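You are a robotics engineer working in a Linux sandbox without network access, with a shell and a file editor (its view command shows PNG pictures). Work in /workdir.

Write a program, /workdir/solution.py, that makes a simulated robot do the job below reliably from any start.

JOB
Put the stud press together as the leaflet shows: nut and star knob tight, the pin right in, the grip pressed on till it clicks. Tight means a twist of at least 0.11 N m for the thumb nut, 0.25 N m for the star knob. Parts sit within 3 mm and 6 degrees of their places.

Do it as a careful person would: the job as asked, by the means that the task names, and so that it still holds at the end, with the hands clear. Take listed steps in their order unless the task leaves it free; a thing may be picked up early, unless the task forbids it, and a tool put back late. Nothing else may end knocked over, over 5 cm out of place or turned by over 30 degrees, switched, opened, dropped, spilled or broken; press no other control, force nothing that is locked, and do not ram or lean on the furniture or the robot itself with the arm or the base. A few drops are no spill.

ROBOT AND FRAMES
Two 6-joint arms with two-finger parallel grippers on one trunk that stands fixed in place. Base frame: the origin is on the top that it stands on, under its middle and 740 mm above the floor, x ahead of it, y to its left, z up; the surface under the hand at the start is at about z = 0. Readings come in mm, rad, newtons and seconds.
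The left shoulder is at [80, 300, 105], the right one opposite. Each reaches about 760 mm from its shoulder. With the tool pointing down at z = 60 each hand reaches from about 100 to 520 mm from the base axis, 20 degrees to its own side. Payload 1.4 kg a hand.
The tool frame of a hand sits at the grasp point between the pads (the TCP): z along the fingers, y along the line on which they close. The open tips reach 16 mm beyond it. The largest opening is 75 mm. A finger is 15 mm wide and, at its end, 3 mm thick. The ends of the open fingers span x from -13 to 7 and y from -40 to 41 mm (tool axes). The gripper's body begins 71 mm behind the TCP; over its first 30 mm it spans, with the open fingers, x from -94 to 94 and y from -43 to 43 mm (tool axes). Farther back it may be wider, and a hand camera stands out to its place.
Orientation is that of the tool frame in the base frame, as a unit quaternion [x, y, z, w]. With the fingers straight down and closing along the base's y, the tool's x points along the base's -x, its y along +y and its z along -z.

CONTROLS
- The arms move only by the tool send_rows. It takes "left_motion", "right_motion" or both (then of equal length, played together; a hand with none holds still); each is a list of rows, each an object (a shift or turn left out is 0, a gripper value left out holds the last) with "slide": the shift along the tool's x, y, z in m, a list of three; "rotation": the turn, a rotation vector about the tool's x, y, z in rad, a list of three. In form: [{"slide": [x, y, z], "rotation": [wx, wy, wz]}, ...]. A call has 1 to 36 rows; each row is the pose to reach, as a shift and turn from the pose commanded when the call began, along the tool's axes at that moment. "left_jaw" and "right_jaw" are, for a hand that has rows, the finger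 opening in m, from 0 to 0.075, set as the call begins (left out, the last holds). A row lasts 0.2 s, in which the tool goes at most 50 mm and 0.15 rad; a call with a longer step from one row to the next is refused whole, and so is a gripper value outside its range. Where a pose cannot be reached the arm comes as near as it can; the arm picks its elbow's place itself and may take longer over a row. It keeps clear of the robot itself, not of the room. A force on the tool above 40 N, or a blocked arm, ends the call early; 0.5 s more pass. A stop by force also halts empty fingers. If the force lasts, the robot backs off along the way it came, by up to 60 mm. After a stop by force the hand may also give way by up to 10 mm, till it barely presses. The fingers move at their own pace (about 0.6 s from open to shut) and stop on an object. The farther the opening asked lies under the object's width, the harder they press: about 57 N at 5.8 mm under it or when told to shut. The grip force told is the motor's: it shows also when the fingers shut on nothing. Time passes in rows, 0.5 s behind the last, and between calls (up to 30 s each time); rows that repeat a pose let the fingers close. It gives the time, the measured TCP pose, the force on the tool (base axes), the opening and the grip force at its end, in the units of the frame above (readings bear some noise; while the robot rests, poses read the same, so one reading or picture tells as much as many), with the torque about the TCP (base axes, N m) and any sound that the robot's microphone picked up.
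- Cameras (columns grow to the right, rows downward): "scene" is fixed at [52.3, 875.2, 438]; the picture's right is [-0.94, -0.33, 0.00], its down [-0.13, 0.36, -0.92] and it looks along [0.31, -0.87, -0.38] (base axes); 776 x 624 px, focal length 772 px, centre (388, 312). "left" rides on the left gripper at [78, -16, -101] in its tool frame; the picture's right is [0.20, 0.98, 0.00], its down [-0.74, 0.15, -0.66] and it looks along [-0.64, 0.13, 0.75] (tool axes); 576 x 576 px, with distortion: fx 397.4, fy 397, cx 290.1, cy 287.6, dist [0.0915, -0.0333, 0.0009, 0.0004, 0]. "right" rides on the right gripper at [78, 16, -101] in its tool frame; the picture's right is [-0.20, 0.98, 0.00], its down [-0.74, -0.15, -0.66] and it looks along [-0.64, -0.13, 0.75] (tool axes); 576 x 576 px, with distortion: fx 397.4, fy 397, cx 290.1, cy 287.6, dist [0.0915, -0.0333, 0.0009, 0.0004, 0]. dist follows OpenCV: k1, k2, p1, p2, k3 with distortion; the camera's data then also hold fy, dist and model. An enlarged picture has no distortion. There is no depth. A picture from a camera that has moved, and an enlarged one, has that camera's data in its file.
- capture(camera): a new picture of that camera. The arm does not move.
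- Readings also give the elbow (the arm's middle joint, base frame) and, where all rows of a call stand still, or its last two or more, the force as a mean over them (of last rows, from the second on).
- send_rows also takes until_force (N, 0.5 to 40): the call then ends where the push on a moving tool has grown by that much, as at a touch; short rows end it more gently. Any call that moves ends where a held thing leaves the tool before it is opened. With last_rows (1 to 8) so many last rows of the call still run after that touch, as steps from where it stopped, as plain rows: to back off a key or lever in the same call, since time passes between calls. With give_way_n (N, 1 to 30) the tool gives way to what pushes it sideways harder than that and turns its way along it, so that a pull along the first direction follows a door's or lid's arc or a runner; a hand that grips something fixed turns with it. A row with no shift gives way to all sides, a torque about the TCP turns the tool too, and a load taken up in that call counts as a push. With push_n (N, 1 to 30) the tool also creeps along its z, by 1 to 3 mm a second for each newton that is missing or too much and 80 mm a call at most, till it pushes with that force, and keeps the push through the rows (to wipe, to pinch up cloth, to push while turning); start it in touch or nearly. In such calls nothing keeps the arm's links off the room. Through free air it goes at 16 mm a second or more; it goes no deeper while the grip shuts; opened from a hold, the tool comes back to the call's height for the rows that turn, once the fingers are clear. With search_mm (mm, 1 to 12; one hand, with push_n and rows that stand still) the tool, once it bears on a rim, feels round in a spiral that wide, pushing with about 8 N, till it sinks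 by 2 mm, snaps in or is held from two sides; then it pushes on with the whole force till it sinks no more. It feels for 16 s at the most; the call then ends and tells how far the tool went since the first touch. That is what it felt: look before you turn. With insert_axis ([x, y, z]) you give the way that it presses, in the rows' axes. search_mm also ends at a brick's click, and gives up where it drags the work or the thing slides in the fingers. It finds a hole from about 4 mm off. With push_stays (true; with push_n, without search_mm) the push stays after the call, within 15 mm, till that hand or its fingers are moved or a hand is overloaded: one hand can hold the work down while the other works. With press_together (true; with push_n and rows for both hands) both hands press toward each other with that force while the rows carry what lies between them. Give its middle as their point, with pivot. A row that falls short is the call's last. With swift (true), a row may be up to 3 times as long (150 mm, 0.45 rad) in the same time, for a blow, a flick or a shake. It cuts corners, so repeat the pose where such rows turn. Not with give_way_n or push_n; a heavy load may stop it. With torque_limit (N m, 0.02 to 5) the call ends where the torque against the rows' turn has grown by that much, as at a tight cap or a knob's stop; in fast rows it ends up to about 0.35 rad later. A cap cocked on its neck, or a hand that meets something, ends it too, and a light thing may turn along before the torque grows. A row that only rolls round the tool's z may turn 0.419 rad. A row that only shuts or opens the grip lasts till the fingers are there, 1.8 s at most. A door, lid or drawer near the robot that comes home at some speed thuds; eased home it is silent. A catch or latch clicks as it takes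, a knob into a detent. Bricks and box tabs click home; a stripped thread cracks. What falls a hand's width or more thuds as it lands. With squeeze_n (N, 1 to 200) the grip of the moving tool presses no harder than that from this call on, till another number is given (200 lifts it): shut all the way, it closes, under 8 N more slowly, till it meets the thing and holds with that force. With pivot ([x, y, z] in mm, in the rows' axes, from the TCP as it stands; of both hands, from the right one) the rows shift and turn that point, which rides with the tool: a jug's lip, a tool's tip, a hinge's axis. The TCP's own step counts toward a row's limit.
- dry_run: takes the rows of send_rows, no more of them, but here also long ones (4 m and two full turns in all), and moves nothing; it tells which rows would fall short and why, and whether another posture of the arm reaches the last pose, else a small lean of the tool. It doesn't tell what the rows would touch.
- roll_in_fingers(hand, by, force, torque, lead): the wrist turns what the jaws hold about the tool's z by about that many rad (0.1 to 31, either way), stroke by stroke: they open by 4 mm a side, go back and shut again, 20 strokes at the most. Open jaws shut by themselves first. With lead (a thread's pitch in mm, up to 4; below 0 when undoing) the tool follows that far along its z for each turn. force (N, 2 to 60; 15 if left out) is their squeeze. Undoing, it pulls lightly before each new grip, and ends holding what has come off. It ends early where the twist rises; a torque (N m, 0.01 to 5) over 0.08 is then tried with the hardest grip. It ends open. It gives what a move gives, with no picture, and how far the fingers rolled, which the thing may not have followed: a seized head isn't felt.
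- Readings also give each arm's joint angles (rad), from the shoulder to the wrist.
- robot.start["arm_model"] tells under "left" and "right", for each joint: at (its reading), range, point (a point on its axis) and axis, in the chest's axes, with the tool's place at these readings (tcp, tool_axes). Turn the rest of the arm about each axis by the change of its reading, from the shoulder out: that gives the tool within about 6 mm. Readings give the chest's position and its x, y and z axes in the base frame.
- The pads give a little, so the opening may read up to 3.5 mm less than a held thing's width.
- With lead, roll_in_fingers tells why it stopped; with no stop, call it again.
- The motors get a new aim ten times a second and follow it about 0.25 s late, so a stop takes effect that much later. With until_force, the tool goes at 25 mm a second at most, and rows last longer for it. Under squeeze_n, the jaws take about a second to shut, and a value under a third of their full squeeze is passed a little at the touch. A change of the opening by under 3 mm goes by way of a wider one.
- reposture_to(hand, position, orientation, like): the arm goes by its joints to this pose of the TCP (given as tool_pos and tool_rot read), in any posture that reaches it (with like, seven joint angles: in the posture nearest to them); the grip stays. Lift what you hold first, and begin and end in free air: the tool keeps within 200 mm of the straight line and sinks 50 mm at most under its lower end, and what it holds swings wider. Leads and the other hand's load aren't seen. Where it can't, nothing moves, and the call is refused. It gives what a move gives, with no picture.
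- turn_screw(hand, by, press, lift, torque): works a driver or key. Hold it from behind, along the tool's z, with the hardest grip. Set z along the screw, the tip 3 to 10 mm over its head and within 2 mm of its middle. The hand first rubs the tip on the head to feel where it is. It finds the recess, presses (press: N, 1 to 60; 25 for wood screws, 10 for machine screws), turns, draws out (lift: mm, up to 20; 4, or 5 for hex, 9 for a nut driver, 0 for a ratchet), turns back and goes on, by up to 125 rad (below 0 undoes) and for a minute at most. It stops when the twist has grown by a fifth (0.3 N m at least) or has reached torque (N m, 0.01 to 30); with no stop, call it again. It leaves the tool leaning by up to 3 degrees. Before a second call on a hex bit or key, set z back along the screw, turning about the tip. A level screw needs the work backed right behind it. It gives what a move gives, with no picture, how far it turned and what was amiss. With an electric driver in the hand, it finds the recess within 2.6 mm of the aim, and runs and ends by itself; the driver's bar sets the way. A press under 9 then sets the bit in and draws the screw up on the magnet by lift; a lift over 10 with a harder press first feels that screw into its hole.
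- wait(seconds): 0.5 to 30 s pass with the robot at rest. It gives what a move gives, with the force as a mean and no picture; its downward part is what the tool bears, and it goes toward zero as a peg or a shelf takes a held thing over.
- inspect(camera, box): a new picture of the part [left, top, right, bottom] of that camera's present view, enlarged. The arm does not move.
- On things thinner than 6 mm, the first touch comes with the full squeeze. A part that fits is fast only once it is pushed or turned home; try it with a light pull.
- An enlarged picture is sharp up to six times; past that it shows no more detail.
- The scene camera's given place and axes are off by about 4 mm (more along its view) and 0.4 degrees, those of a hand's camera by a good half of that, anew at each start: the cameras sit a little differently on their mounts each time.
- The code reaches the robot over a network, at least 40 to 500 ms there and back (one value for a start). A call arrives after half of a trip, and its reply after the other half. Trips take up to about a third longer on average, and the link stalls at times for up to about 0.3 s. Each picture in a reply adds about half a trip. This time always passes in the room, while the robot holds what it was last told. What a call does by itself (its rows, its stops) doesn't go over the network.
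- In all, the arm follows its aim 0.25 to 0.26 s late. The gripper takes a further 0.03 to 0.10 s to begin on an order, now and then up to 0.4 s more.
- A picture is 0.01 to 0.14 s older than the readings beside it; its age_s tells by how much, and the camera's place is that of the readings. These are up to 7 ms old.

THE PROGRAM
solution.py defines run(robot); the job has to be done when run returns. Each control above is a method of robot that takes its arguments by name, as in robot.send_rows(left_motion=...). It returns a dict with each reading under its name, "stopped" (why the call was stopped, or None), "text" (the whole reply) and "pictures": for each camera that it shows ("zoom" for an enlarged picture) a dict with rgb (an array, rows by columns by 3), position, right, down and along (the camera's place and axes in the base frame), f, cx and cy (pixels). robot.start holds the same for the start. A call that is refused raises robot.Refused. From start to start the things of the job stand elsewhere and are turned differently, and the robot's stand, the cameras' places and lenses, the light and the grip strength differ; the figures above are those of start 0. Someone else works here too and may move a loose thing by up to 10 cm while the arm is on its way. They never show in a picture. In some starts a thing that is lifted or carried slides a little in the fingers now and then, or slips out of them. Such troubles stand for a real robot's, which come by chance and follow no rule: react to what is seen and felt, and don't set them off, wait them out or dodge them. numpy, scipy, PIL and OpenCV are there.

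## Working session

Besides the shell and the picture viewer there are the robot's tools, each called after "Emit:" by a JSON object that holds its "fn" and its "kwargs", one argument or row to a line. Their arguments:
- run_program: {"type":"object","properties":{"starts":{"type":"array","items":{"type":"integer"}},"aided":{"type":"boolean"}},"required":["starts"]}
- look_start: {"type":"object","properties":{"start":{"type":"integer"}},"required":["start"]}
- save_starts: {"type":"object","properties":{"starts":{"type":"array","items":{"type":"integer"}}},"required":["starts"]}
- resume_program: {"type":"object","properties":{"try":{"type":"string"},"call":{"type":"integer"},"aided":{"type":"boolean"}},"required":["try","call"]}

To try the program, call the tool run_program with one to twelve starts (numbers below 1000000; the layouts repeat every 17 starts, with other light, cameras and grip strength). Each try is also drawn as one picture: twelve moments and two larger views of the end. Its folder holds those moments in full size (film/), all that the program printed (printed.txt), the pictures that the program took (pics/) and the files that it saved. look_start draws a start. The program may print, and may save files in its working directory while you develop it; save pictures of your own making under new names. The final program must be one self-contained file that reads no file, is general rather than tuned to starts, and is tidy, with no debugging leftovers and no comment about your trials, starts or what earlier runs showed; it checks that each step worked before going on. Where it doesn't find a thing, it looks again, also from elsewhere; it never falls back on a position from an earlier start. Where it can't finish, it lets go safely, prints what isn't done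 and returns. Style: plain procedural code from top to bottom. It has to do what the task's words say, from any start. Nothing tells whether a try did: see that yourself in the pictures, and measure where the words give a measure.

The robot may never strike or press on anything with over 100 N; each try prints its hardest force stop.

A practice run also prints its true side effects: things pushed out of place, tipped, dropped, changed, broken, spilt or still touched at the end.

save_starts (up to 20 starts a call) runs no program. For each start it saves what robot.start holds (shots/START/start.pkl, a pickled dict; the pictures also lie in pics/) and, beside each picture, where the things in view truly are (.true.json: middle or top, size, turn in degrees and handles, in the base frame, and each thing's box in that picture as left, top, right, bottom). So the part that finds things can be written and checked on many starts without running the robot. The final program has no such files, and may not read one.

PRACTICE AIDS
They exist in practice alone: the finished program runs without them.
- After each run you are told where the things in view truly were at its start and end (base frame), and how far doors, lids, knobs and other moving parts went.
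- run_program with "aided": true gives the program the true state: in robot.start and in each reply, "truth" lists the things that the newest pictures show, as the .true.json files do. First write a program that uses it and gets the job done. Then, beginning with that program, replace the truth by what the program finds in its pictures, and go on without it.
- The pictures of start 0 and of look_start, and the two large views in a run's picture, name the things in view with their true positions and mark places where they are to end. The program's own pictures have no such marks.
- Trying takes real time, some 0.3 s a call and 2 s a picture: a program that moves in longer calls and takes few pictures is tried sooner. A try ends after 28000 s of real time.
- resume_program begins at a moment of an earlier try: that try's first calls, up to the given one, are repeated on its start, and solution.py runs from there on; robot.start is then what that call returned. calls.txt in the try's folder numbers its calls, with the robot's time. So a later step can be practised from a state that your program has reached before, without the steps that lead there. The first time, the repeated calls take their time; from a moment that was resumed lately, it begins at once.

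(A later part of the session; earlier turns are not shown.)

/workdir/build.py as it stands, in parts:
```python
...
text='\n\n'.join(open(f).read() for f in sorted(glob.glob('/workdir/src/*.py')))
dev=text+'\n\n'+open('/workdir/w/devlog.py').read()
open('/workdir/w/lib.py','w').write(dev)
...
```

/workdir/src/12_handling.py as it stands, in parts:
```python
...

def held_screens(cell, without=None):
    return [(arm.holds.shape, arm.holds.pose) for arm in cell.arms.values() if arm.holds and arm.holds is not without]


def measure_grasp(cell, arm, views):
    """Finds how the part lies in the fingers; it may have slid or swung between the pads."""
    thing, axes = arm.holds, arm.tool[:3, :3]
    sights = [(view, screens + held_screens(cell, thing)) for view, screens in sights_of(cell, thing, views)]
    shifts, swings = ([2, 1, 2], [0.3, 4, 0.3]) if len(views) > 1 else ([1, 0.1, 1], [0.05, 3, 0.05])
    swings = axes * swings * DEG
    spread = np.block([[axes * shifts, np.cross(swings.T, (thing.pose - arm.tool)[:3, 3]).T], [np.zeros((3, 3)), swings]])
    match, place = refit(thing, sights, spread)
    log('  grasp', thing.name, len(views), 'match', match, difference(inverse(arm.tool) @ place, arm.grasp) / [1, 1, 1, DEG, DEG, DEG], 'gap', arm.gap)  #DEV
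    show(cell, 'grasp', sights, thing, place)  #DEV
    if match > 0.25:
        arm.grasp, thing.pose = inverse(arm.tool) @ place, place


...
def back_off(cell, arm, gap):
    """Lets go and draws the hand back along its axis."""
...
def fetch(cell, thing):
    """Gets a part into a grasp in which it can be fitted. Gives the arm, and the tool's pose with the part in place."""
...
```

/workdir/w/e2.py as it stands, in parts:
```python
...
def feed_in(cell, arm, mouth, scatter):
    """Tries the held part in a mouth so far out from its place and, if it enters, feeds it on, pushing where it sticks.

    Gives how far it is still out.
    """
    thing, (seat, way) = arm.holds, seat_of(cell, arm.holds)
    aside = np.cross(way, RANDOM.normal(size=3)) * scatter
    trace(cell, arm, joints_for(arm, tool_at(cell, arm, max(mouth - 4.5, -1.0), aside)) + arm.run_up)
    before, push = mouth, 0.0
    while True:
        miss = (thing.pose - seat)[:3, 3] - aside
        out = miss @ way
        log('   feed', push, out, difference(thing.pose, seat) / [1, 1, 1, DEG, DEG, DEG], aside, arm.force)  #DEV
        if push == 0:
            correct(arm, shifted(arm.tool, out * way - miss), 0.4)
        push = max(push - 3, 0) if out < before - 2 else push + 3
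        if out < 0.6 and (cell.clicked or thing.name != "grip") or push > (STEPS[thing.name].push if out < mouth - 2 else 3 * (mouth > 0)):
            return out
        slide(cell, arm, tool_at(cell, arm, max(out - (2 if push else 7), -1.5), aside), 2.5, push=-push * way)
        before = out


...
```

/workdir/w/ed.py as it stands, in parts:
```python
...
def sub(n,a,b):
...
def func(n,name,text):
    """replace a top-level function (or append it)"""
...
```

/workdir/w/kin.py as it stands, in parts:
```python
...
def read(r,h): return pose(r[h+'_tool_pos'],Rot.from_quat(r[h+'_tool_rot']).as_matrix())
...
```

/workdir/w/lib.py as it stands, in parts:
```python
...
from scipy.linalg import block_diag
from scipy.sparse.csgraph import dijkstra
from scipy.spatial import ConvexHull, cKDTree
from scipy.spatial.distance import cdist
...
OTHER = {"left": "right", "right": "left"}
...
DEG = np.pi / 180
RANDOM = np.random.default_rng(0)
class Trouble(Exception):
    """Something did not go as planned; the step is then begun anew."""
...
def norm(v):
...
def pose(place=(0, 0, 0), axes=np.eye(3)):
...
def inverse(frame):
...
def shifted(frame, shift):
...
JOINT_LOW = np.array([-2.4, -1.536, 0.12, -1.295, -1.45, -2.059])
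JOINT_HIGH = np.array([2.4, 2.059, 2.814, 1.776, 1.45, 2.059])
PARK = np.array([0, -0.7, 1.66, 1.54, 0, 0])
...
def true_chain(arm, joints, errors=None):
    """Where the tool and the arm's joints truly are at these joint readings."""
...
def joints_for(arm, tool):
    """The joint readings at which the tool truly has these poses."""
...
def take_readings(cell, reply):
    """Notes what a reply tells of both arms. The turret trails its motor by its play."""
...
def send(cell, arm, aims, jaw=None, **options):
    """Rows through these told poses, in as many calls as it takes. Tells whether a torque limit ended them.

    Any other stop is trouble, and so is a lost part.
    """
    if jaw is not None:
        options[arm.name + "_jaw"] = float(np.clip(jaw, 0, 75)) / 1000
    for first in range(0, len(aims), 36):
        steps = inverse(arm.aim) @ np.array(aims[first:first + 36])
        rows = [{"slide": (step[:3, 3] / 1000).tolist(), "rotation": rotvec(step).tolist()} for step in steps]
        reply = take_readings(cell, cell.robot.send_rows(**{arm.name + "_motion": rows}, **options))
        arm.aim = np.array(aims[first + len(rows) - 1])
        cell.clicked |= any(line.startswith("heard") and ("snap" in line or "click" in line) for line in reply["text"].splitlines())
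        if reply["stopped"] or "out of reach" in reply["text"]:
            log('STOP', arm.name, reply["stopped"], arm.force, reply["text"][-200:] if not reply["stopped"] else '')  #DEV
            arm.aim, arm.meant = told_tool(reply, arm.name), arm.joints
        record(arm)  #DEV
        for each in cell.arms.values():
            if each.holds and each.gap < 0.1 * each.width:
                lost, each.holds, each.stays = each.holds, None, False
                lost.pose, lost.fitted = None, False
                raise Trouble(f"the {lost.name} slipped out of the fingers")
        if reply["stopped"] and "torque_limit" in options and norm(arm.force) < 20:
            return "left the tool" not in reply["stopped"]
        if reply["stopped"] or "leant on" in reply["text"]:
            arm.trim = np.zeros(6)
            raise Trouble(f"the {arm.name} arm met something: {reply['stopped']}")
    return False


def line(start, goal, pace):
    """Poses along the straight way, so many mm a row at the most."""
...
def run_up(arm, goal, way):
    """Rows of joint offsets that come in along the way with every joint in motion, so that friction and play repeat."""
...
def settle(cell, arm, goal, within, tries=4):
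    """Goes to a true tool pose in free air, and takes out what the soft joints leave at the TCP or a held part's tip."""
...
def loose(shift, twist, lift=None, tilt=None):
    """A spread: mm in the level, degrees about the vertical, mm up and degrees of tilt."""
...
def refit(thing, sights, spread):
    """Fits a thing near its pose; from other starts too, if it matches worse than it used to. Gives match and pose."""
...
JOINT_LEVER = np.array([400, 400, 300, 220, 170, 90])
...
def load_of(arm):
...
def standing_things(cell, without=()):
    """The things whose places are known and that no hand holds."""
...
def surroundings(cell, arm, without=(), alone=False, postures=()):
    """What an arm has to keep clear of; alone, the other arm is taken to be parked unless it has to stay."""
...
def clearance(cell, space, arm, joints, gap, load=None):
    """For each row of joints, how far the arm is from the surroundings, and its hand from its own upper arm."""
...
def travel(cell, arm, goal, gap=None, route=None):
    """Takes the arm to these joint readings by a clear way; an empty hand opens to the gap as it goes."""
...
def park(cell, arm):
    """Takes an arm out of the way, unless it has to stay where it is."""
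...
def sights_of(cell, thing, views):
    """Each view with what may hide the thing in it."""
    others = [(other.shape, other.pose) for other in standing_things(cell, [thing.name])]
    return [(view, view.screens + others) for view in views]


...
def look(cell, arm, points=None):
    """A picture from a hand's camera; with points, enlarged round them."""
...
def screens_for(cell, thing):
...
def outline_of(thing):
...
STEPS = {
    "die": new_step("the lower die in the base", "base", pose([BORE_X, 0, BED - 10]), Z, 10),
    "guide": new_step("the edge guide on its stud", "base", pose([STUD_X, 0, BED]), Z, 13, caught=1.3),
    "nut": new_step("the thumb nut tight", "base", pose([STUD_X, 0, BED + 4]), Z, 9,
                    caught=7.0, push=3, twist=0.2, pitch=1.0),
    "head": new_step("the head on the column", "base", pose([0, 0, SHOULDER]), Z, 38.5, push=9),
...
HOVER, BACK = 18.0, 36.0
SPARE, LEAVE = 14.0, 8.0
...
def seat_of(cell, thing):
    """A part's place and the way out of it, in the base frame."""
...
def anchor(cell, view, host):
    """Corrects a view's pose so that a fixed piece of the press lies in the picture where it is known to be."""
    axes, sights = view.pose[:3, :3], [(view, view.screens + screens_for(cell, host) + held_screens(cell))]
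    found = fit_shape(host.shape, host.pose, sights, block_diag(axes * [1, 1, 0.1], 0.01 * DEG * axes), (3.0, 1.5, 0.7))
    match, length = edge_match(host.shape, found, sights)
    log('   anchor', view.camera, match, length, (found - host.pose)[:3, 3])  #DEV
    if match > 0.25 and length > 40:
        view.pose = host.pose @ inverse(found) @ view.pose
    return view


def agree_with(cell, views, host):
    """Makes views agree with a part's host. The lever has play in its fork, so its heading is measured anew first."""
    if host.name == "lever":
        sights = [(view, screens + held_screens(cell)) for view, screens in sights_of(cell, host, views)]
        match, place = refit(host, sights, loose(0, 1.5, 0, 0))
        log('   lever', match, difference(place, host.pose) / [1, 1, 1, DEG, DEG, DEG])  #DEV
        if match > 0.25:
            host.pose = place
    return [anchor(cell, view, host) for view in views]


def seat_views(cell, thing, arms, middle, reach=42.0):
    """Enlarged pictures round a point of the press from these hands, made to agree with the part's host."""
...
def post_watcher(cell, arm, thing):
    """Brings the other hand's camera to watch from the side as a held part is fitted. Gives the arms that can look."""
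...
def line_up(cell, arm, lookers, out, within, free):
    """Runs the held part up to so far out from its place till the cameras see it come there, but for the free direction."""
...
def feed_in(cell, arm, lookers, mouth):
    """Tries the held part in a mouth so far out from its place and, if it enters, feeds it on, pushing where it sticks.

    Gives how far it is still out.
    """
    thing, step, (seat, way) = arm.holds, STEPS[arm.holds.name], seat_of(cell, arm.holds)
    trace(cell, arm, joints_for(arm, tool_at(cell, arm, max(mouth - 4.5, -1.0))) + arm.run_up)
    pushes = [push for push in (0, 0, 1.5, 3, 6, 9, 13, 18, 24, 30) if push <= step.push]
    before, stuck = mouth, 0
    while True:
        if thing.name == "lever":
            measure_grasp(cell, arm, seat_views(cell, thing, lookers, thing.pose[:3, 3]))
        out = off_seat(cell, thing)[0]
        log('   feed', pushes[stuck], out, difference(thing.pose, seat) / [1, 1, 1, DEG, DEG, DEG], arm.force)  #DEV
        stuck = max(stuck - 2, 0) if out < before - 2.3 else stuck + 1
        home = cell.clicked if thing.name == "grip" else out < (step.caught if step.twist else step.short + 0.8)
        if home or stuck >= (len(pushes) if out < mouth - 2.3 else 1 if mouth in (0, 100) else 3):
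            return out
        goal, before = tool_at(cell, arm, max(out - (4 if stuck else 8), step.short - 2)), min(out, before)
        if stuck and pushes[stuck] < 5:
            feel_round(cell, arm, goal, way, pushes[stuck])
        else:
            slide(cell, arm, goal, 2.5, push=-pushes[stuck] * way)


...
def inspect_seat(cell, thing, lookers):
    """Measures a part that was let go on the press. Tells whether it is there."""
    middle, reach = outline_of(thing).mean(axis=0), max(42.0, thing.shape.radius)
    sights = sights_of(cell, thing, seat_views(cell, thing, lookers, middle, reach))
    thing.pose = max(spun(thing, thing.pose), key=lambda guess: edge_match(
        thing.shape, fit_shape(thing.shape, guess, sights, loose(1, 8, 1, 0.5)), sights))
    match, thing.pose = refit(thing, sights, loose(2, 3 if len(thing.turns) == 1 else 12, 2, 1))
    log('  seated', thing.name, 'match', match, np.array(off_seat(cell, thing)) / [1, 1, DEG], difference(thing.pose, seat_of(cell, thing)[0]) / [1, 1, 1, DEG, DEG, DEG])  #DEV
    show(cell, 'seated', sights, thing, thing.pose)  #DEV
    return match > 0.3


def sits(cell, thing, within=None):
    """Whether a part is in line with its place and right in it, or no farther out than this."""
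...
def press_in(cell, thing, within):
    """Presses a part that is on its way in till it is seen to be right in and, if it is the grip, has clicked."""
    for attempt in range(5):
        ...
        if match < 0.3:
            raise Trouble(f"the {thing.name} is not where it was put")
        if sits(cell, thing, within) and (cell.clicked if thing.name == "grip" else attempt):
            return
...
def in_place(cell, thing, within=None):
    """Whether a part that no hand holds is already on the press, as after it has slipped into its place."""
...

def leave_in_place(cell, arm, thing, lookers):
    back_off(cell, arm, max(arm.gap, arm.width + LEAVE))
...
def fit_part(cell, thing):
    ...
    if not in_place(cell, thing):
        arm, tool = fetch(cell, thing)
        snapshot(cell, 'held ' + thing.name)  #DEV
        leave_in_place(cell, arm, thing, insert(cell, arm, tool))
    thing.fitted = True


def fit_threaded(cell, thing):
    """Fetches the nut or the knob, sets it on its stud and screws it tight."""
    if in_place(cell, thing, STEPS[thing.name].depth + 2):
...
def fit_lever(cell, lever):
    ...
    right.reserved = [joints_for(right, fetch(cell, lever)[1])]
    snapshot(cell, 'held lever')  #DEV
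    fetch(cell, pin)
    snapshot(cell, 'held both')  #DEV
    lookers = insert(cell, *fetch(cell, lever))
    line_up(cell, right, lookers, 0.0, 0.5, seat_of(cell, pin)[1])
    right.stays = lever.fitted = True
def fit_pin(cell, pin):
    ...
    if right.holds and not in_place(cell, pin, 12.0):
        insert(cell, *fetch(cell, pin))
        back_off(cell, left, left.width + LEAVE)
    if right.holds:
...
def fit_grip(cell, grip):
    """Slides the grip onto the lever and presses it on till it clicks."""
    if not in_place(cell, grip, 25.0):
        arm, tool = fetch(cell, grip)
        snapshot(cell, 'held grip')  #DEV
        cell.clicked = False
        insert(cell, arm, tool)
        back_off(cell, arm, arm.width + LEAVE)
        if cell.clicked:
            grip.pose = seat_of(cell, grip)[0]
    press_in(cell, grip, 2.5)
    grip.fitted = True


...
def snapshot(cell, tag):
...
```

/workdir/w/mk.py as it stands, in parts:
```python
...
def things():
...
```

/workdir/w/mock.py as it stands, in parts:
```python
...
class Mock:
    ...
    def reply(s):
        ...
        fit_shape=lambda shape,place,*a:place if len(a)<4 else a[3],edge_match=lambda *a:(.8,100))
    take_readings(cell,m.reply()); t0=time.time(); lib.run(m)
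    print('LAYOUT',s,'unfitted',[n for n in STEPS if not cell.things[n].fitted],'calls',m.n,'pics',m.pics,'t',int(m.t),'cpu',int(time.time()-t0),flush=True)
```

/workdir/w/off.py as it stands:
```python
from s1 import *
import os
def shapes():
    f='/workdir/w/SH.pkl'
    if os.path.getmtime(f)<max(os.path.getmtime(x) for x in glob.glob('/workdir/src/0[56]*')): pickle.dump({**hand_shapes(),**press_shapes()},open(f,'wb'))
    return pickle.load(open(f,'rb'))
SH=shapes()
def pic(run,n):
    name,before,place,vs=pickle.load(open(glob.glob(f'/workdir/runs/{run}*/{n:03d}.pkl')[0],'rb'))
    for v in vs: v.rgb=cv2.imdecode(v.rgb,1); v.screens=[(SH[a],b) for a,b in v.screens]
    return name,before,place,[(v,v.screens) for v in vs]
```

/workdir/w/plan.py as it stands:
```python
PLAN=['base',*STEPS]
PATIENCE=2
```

```bash
cd /workdir/w && cat > /tmp/e.py <<'E'
import sys; sys.path.insert(0,'/workdir/w')
from ed import *
func(13,'tool_at','''
def tool_at(cell, arm, out):
    """The tool's pose with the held part so far out from its place. The ram goes by way of where the spring stands."""
    seat, way = seat_of(cell, arm.holds)
    if arm.holds.name == "ram":
        seat = shifted(seat, (cell.things["spring"].pose - seat)[:3, 3] * [1, 1, 0] * np.interp(out, [82, 94], [0, 0.7]))
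    return shifted(seat, way * out) @ inverse(arm.grasp)
''')
sub(13,'''(cell.clicked if thing.name == "grip" else attempt)''','''(cell.clicked or thing.name != "grip")''')
sub(13,'''    press_in(cell, grip, 2.5)
''','''    press_in(cell, grip, 2.5)
    press_in(cell, cell.things["pin"], 1.2)
''')
sub(13,'''    """Slides the grip onto the lever and presses it on till it clicks."""''','''    """Slides the grip onto the lever, presses it on till it clicks, and sees that the pin has not worked its way out."""''')
sub(13,'''def fit_threaded(cell, thing):
''','''def fit_ram(cell, ram):
    """Puts the ram through spring and bore, and lets go of it only if the spring is still there to bear it."""
    spring = cell.things["spring"]
    if not in_place(cell, ram):
        arm, tool = fetch(cell, ram)
        snapshot(cell, 'held ram')  #DEV
        lookers = bring_to_press(cell, arm, tool)
        confirm(cell, spring, lookers)
        insert(cell, arm, lookers)
        confirm(cell, spring, lookers)
        leave_in_place(cell, arm, ram, lookers)
    ram.fitted = True


def fit_threaded(cell, thing):
''')
func(13,'insert','''
def bring_to_press(cell, arm, tool):
    """Carries the held part to just off its place, which has this tool pose. Gives the arms whose cameras see it."""
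    thing, step = arm.holds, STEPS[arm.holds.name]
    thing.spin = inverse(cell.things[step.host].pose @ step.seat) @ tool @ arm.grasp
    hover = tool_at(cell, arm, step.depth + HOVER)
    park(cell, cell.arms[OTHER[arm.name]])
    travel(cell, arm, joints_for(arm, hover))
    settle(cell, arm, hover, 2.0)
    lookers = post_watcher(cell, arm, thing)
    measure_grasp(cell, arm, [look(cell, each, outline_of(thing)) for each in lookers])
    snapshot(cell, 'hover ' + thing.name)  #DEV
    return lookers


def insert(cell, arm, lookers):
    """Puts the held part into its place. Where it meets a second rim on the way, it is lined up anew."""
    thing, step = arm.holds, STEPS[arm.holds.name]
    mouth, way = step.depth, seat_of(cell, thing)[1]
    for _ in range(6):
        arm.run_up = run_up(arm, tool_at(cell, arm, mouth), way)
        line_up(cell, arm, lookers, mouth + 3.5, 0.8, way)
        out = feed_in(cell, arm, lookers, mouth)
        if out < step.caught:
            return
        mouth = out + 0.5 if 12 < out < mouth - 6 else mouth
    raise Trouble(f"the {thing.name} would not go in")


def fetch_and_insert(cell, thing):
    """Gives the arm that now holds the part in its place, and the arms whose cameras see it."""
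    arm, tool = fetch(cell, thing)
    snapshot(cell, 'held ' + thing.name)  #DEV
    lookers = bring_to_press(cell, arm, tool)
    insert(cell, arm, lookers)
    return arm, lookers
''')
func(13,'leave_in_place','''
def confirm(cell, thing, lookers):
    """Makes sure that a part sits in its place."""
    if not (inspect_seat(cell, thing, lookers) and sits(cell, thing)):
        thing.fitted = thing.checked = False
        raise Trouble(f"the {thing.name} does not sit right")


def leave_in_place(cell, arm, thing, lookers):
    back_off(cell, arm, max(arm.gap, arm.width + LEAVE))
    confirm(cell, thing, lookers)
''')
sub(13,'''        arm, tool = fetch(cell, thing)
        snapshot(cell, 'held ' + thing.name)  #DEV
        leave_in_place(cell, arm, thing, insert(cell, arm, tool))
''','''        arm, lookers = fetch_and_insert(cell, thing)
        leave_in_place(cell, arm, thing, lookers)
''')
sub(13,'''        arm, tool = fetch(cell, thing)
        snapshot(cell, 'held ' + thing.name)  #DEV
        lookers = insert(cell, arm, tool)
''','''        arm, lookers = fetch_and_insert(cell, thing)
''')
sub(13,'''    snapshot(cell, 'held both')  #DEV
    lookers = insert(cell, *fetch(cell, lever))
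''','''    lookers = fetch_and_insert(cell, lever)[1]
''')
sub(13,"snapshot(cell, 'held lever')","snapshot(cell, 'got lever')")
sub(13,"        insert(cell, *fetch(cell, pin))\n","        fetch_and_insert(cell, pin)\n")
sub(13,'''        arm, tool = fetch(cell, grip)
        snapshot(cell, 'held grip')  #DEV
        cell.clicked = False
        insert(cell, arm, tool)
''','''        cell.clicked = False
        arm = fetch_and_insert(cell, grip)[0]
''')
sub(13,"    sights = sights_of(cell, thing, seat_views(cell, thing, lookers, middle, reach))\n","    sights = sights_of(cell, thing, seat_views(cell, thing, lookers, middle, reach))\n")
# held things screen too
sub(9,'''    others = [(other.shape, other.pose) for other in standing_things(cell, [thing.name])]
    return [(view, view.screens + others) for view in views]''','''    others = [(other.shape, other.pose) for other in cell.things.values() if other is not thing and other.pose is not None]
    return [(view, view.screens + others) for view in views]''')
func(12,'held_screens','')
sub(12,"[(view, screens + held_screens(cell, thing)) for view, screens in sights_of(cell, thing, views)]","sights_of(cell, thing, views)")
sub(13,"[(view, view.screens + screens_for(cell, host) + held_screens(cell))]","sights_of(cell, host, [view])")
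sub(13,'''        sights = [(view, screens + held_screens(cell)) for view, screens in sights_of(cell, host, views)]
        match, place = refit(host, sights, loose(0, 1.5, 0, 0))''','''        match, place = refit(host, sights_of(cell, host, views), loose(0, 1.5, 0, 0))''')
E
python3 /tmp/e.py; head -8 ../src/12_handling.py; grep -n held_screens ../src/*; cd ..; echo "PLAN=['base',*STEPS]
PATIENCE=4" > w/plan.py; python3 build.py dev w/plan.py; cd w; (timeout 550 python3 mock.py 6,0 > o1.txt 2>&1 & timeout 550 python3 mock.py 7,4 0.01 1 > o2.txt 2>&1; wait); cut -c1-170 o1.txt o2.txt
```

```text
# ---------------------------------------------------------------- taking, passing on and putting down


def measure_grasp(cell, arm, views):
    """Finds how the part lies in the fingers; it may have slid or swung between the pads."""
    thing, axes = arm.holds, arm.tool[:3, :3]
    sights = sights_of(cell, thing, views)
    shifts, swings = ([2, 1, 2], [0.3, 4, 0.3]) if len(views) > 1 else ([1, 0.1, 1], [0.05, 3, 0.05])
Trouble: the left arm has no clear way
[27] TROUBLE the left arm has no clear way
Trouble: the left arm has no clear way
[37] TROUBLE the left arm has no clear way
Trouble: the left arm has no clear way
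[50] TROUBLE the left arm has no clear way
Trouble: the left arm has no clear way
[63] TROUBLE the left arm has no clear way
Trouble: the left arm has no clear way
[79] TROUBLE the left arm has no clear way
Trouble: the left arm has no clear way
[89] TROUBLE the left arm has no clear way
Trouble: the left arm has no clear way
[98] TROUBLE the left arm has no clear way
Trouble: the left arm has no clear way
[114] TROUBLE the left arm has no clear way
Trouble: the left arm has no clear way
[135] TROUBLE the left arm has no clear way
Trouble: the left arm has no clear way
[153] TROUBLE the left arm has no clear way
Trouble: the left arm has no clear way
[165] TROUBLE the left arm has no clear way
Trouble: the left arm has no clear way
[179] TROUBLE the left arm has no clear way
Trouble: the left arm has no clear way
[198] TROUBLE the left arm has no clear way
Trouble: the left arm has no clear way
[215] TROUBLE the left arm has no clear way
Trouble: the left arm has no clear way
[233] TROUBLE the left arm has no clear way
Trouble: the left arm has no clear way
[244] TROUBLE the left arm has no clear way
Trouble: the left arm has no clear way
[259] TROUBLE the left arm has no clear way
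Trouble: the left arm has no clear way
[281] TROUBLE the left arm has no clear way
Trouble: the left arm has no clear way
[298] TROUBLE the left arm has no clear way
Not done: the thumb nut tight, the head on the column, the star knob tight, the spring over the bore, the ram through the spring, the lever in its fork, the pin right in,
LAYOUT 6 unfitted ['nut', 'head', 'knob', 'spring', 'ram', 'lever', 'pin', 'grip'] calls 68 pics 38 t 218 cpu 300
The press is put together.
LAYOUT 0 unfitted [] calls 451 pics 193 t 1503 cpu 91
MOCK slip in ['send', 'trace', 'line_up', 'insert', 'fetch_and_insert', 'fit_threaded']
Trouble: the knob slipped out of the fingers
[44] TROUBLE the knob slipped out of the fingers
MOCK slip in ['send', 'trace', 'slide', 'feed_in', 'insert', 'fetch_and_insert']
Trouble: the ram slipped out of the fingers
[59] TROUBLE the ram slipped out of the fingers
The press is put together.
LAYOUT 7 unfitted [] calls 629 pics 291 t 2124 cpu 99
Trouble: the grip would not go in
[191] TROUBLE the grip would not go in
MOCK slip in ['send', 'trace', 'line_up', 'insert', 'fetch_and_insert', 'fit_grip']
Trouble: the grip slipped out of the fingers
[193] TROUBLE the grip slipped out of the fingers
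The press is put together.
LAYOUT 4 unfitted [] calls 568 pics 254 t 1890 cpu 104
```

```bash
cd /workdir/w && cat > /tmp/d.py <<'E'
import sys,traceback; sys.path.insert(0,'/workdir/w'); sys.argv=['x','6']
src=open('/workdir/w/mock.py').read().replace("    take_readings(cell,m.reply())","""    fr=lib.find_route
    def f(cell,arm,goal,gap):
        r=fr(cell,arm,goal,gap)
        print([x.name for x in traceback.extract_stack()[-5:-1]],arm.name,(arm.joints/DEG).round(),(goal/DEG).round(),None if r is None else len(r),clearance(cell,surroundings(cell,arm),arm,np.array([arm.joints,goal]),gap,load_of(arm)),arm.tool[:3,3].round())
        if r is None and 'go_and_see' not in [x.name for x in traceback.extract_stack()]:
            cell.robot=None; pickle.dump((cell,goal,gap),open('/tmp/st.pkl','wb')); sys.exit()
        return r
    lib.find_route=f
    take_readings(cell,m.reply())""")
exec(src)
E
python3 /tmp/d.py | tail -8 | tr -s ' '
```

```text
['fetch_and_insert', 'fetch', 'pick_up', 'travel'] right [ 50. 12. 78. 78. 32. 104.] [ 26. -1. 111. 42. -18. -24.] 2 [22. 18.28] [342. -51. 128.]
['fit_part', 'fetch_and_insert', 'bring_to_press', 'travel'] right [ 28. 2. 108. 41. -17. -23.] [ 59. -7. 108. 59. 23. 59.] 2 [11.77 6.58] [ 351. -122. 52.]
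['fetch_and_insert', 'bring_to_press', 'post_watcher', 'go_and_see'] left [ -0. -40. 95. 88. -0. 0.] [-57. -42. 129. 40. -2. -16.] 1 [22. 21.31] [217. 296. 234.]
['look_closely', 'look_round', 'park', 'travel'] right [ 63. -8. 109. 62. 24. 63.] [ 0. -40. 95. 88. 0. 0.] 1 [13.47 22. ] [220. -78. 78.]
['locate', 'look_closely', 'look_round', 'go_and_see'] left [-57. -42. 129. 40. -2. -16.] [-80. -25. 114. 94. 32. 83.] 2 [22. 22.] [187. 75. 131.]
['locate', 'look_closely', 'look_round', 'go_and_see'] left [-80. -25. 114. 94. 32. 83.] [-125. -43. 120. 84. -26. -90.] 3 [22. 22.] [ 25. 146. 109.]
['fetch_and_insert', 'fetch', 'pick_up', 'travel'] left [-124. -43. 120. 84. -26. -90.] [-119. -17. 118. 79. -0. 76.] 3 [22. 19.48] [-16. 145. 123.]
['fit_threaded', 'fetch_and_insert', 'bring_to_press', 'travel'] left [-119. -17. 119. 78. -0. 76.] [-61. 42. 42. 96. -0. -3.] None [19.46 8.6 ] [ -1. 119. 61.]Traceback (most recent call last):
  File "/workdir/w/lib.py", line 2335, in attempt
    action(cell, *arguments)
    ~~~~~~^^^^^^^^^^^^^^^^^^
  File "/workdir/w/lib.py", line 2196, in fit_threaded
    arm, lookers = fetch_and_insert(cell, thing)
                   ~~~~~~~~~~~~~~~~^^^^^^^^^^^^^
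  File "/workdir/w/lib.py", line 2015, in fetch_and_insert
    lookers = bring_to_press(cell, arm, tool)
  File "/workdir/w/lib.py", line 1989, in bring_to_press
    travel(cell, arm, joints_for(arm, hover))
    ~~~~~~^^^^^^^^^^^^^^^^^^^^^^^^^^^^^^^^^^^
  File "/workdir/w/lib.py", line 1106, in travel
    route = find_route(cell, arm, goal, max(arm.gap, gap or 0)) if route is None else route
            ~~~~~~~~~~^^^^^^^^^^^^^^^^^^^^^^^^^^^^^^^^^^^^^^^^^
  File "<string>", line 53, in f
SystemExit

During handling of the above exception, another exception occurred:

Traceback (most recent call last):
  File "/tmp/d.py", line 11, in <module>
    exec(src)
    ~~~~^^^^^
  File "<string>", line 56, in <module>
  File "/workdir/w/lib.py", line 2356, in run
    if not attempt(cell, actions.get(thing.name, fit_part), thing):
           ~~~~~~~^^^^^^^^^^^^^^^^^^^^^^^^^^^^^^^^^^^^^^^^^^^^^^^^
  File "/workdir/w/lib.py", line 2337, in attempt
    except (Trouble, cell.robot.Refused) as trouble:
                     ^^^^^^^^^^^^^^^^^^
AttributeError: 'NoneType' object has no attribute 'Refused'
```

```bash
cd /workdir/w && cp -r ../src src_bak2 && cat > /tmp/e.py <<'E'
import sys; sys.path.insert(0,'/workdir/w')
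from ed import *
func(8,'find_route','''
def find_route(cell, arm, goal, gap):
    """Joint readings to go through to the goal, with room to spare wherever its ends allow; None if there are none.

    A tree of clear ways is grown from each end till the two meet.
    """
    space, load = surroundings(cell, arm), load_of(arm)
    ends = np.array([arm.joints, goal])
    at_ends, places = clearance(cell, space, arm, ends, gap, load), true_chain(arm, ends)[0][:, :3, 3]

    def grow(tree, target, margin):
        path = tree[np.argmin(norm(([path[-1] for path in tree] - target) * JOINT_LEVER))]
        way = np.linspace(path[-1], target, int(norm((target - path[-1]) * JOINT_LEVER) / 11) + 3)
        gone = cdist(true_chain(arm, way)[0][:, :3, 3], places)
        wanted = np.minimum((at_ends - 1.5 + 0.12 * np.maximum(gone - 15, 0)).min(axis=1), margin)
        free = clearance(cell, space, arm, way, gap, load) > wanted
        tree.append([*path, target if free.all() else way[int(0.8 * free.argmin())]])
        return free.all()

    trees = [[ends[0]]], [[ends[1]]]
    for count, scatter, margin in ((40, 0.6, 18), (100, 1.2, 15), (200, 1.6, 11), (400, 1.6, 7)):
        vias = ends[0] + (ends[1] - ends[0]) * np.clip(RANDOM.uniform(-0.5, 1.5, (count, 1)), 0, 1)
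        vias += scatter * RANDOM.uniform(0.1, 1, (count, 1)) * RANDOM.normal(
            [0, -0.3, -0.1, 0.1, 0, 0], [0.15, 0.25, 0.3, 0.3, 0.3, 0.5], (count, 6))
        for k, via in enumerate([ends[0], *np.clip(vias, JOINT_LOW + 0.03, JOINT_HIGH - 0.03)]):
            one, two = trees[k % 2], trees[1 - k % 2]
            grow(one, via, margin)
            if grow(two, one[-1][-1], margin):
                stops, route, at = trees[0][-1] + trees[1][-1][-2::-1], [], 0
                while at < len(stops) - 1:
                    at = next(to for to in range(len(stops) - 1, at, -1) if to == at + 1 or grow([[stops[at]]], stops[to], margin))
                    route.append(stops[at])
                return route
    return None
''')
E
python3 /tmp/e.py; cd ..; python3 build.py dev w/plan.py; cd w; cat > /tmp/d2.py <<'E'
import sys; sys.path.insert(0,'/workdir/w')
import os; os.environ['OPENBLAS_NUM_THREADS']='1'
from mk import *
cell,goal,gap=pickle.load(open('/tmp/st.pkl','rb'))
for k in range(6):
    t=time.time(); r=find_route(cell,cell.arms['left'],goal if k%2 else PARK,gap); print(round(time.time()-t,1),None if r is None else (np.array(r)/DEG).astype(int).tolist())
E
python3 /tmp/d2.py
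```

```text
4.8 [[-108, -33, 117, 93, -1, 66], [0, -40, 95, 88, 0, 0]]
9.1 [[-129, -86, 72, 100, 48, 108], [-73, -6, 37, 82, -6, -7], [-61, 41, 42, 96, 0, -3]]
1.5 [[-115, -28, 113, 82, -2, 79], [-77, -65, 107, 99, 9, 76], [0, -40, 95, 88, 0, 0]]
7.2 [[-109, -41, 91, 84, 12, 73], [-52, -13, 20, 100, -19, -32], [-61, 41, 42, 96, 0, -3]]
2.3 [[-109, -44, 121, 88, 10, 45], [0, -40, 95, 88, 0, 0]]
6.8 [[-116, -24, 98, 87, 9, 59], [-101, -38, 91, 84, 5, 62], [-66, -27, 82, 92, 7, 32], [-63, 28, 37, 97, 5, 5], [-61, 41, 42, 96, 0, -3]]
```

```bash
cd /workdir/w && cat > /tmp/e.py <<'E'
import sys; sys.path.insert(0,'/workdir/w')
from ed import *
sub(8,"grow([[stops[at]]], stops[to], margin))","grow([[stops[at]]], stops[to], 16))")
sub(1,"from scipy.sparse.csgraph import dijkstra\n","")
E
python3 /tmp/e.py; cd ..; python3 build.py dev w/plan.py; cd w; (timeout 550 python3 mock.py 6,2 > o1.txt 2>&1 & timeout 550 python3 mock.py 13,3 > o2.txt 2>&1; wait); cut -c1-170 o1.txt o2.txt; python3 -m pyflakes lib.py 2>&1 | head
```

```text
Trouble: the grip would not go in
[107] TROUBLE the grip would not go in
The press is put together.
LAYOUT 6 unfitted [] calls 509 pics 209 t 1706 cpu 109
The press is put together.
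LAYOUT 2 unfitted [] calls 548 pics 225 t 1765 cpu 112
The press is put together.
LAYOUT 13 unfitted [] calls 511 pics 192 t 1679 cpu 142
The press is put together.
LAYOUT 3 unfitted [] calls 532 pics 178 t 1623 cpu 90
python3.13: No module named pyflakes
```

```bash
cd /workdir/w && cat > /tmp/e.py <<'E'
import sys; sys.path.insert(0,'/workdir/w')
from ed import *
sub(3,'cell.clicked |= any(line.startswith("heard") and ("snap" in line or "click" in line) for line in reply["text"].splitlines())','''heard = reply["text"].partition("heard:")[2].partition("\\n")[0]
        cell.clicked = "snap" in heard or "click" in heard or cell.clicked and "pop" not in heard''')
sub(13,"        cell.clicked = False\n        arm = fetch_and_insert","        arm = fetch_and_insert")
sub(13,"    before, stuck = mouth, 0\n","    before, stuck, cell.clicked = mouth, 0, False\n")
E
python3 /tmp/e.py; cd ..; python3 build.py dev w/plan.py; python3 -c "import solution"
```

```text
(no output)
```

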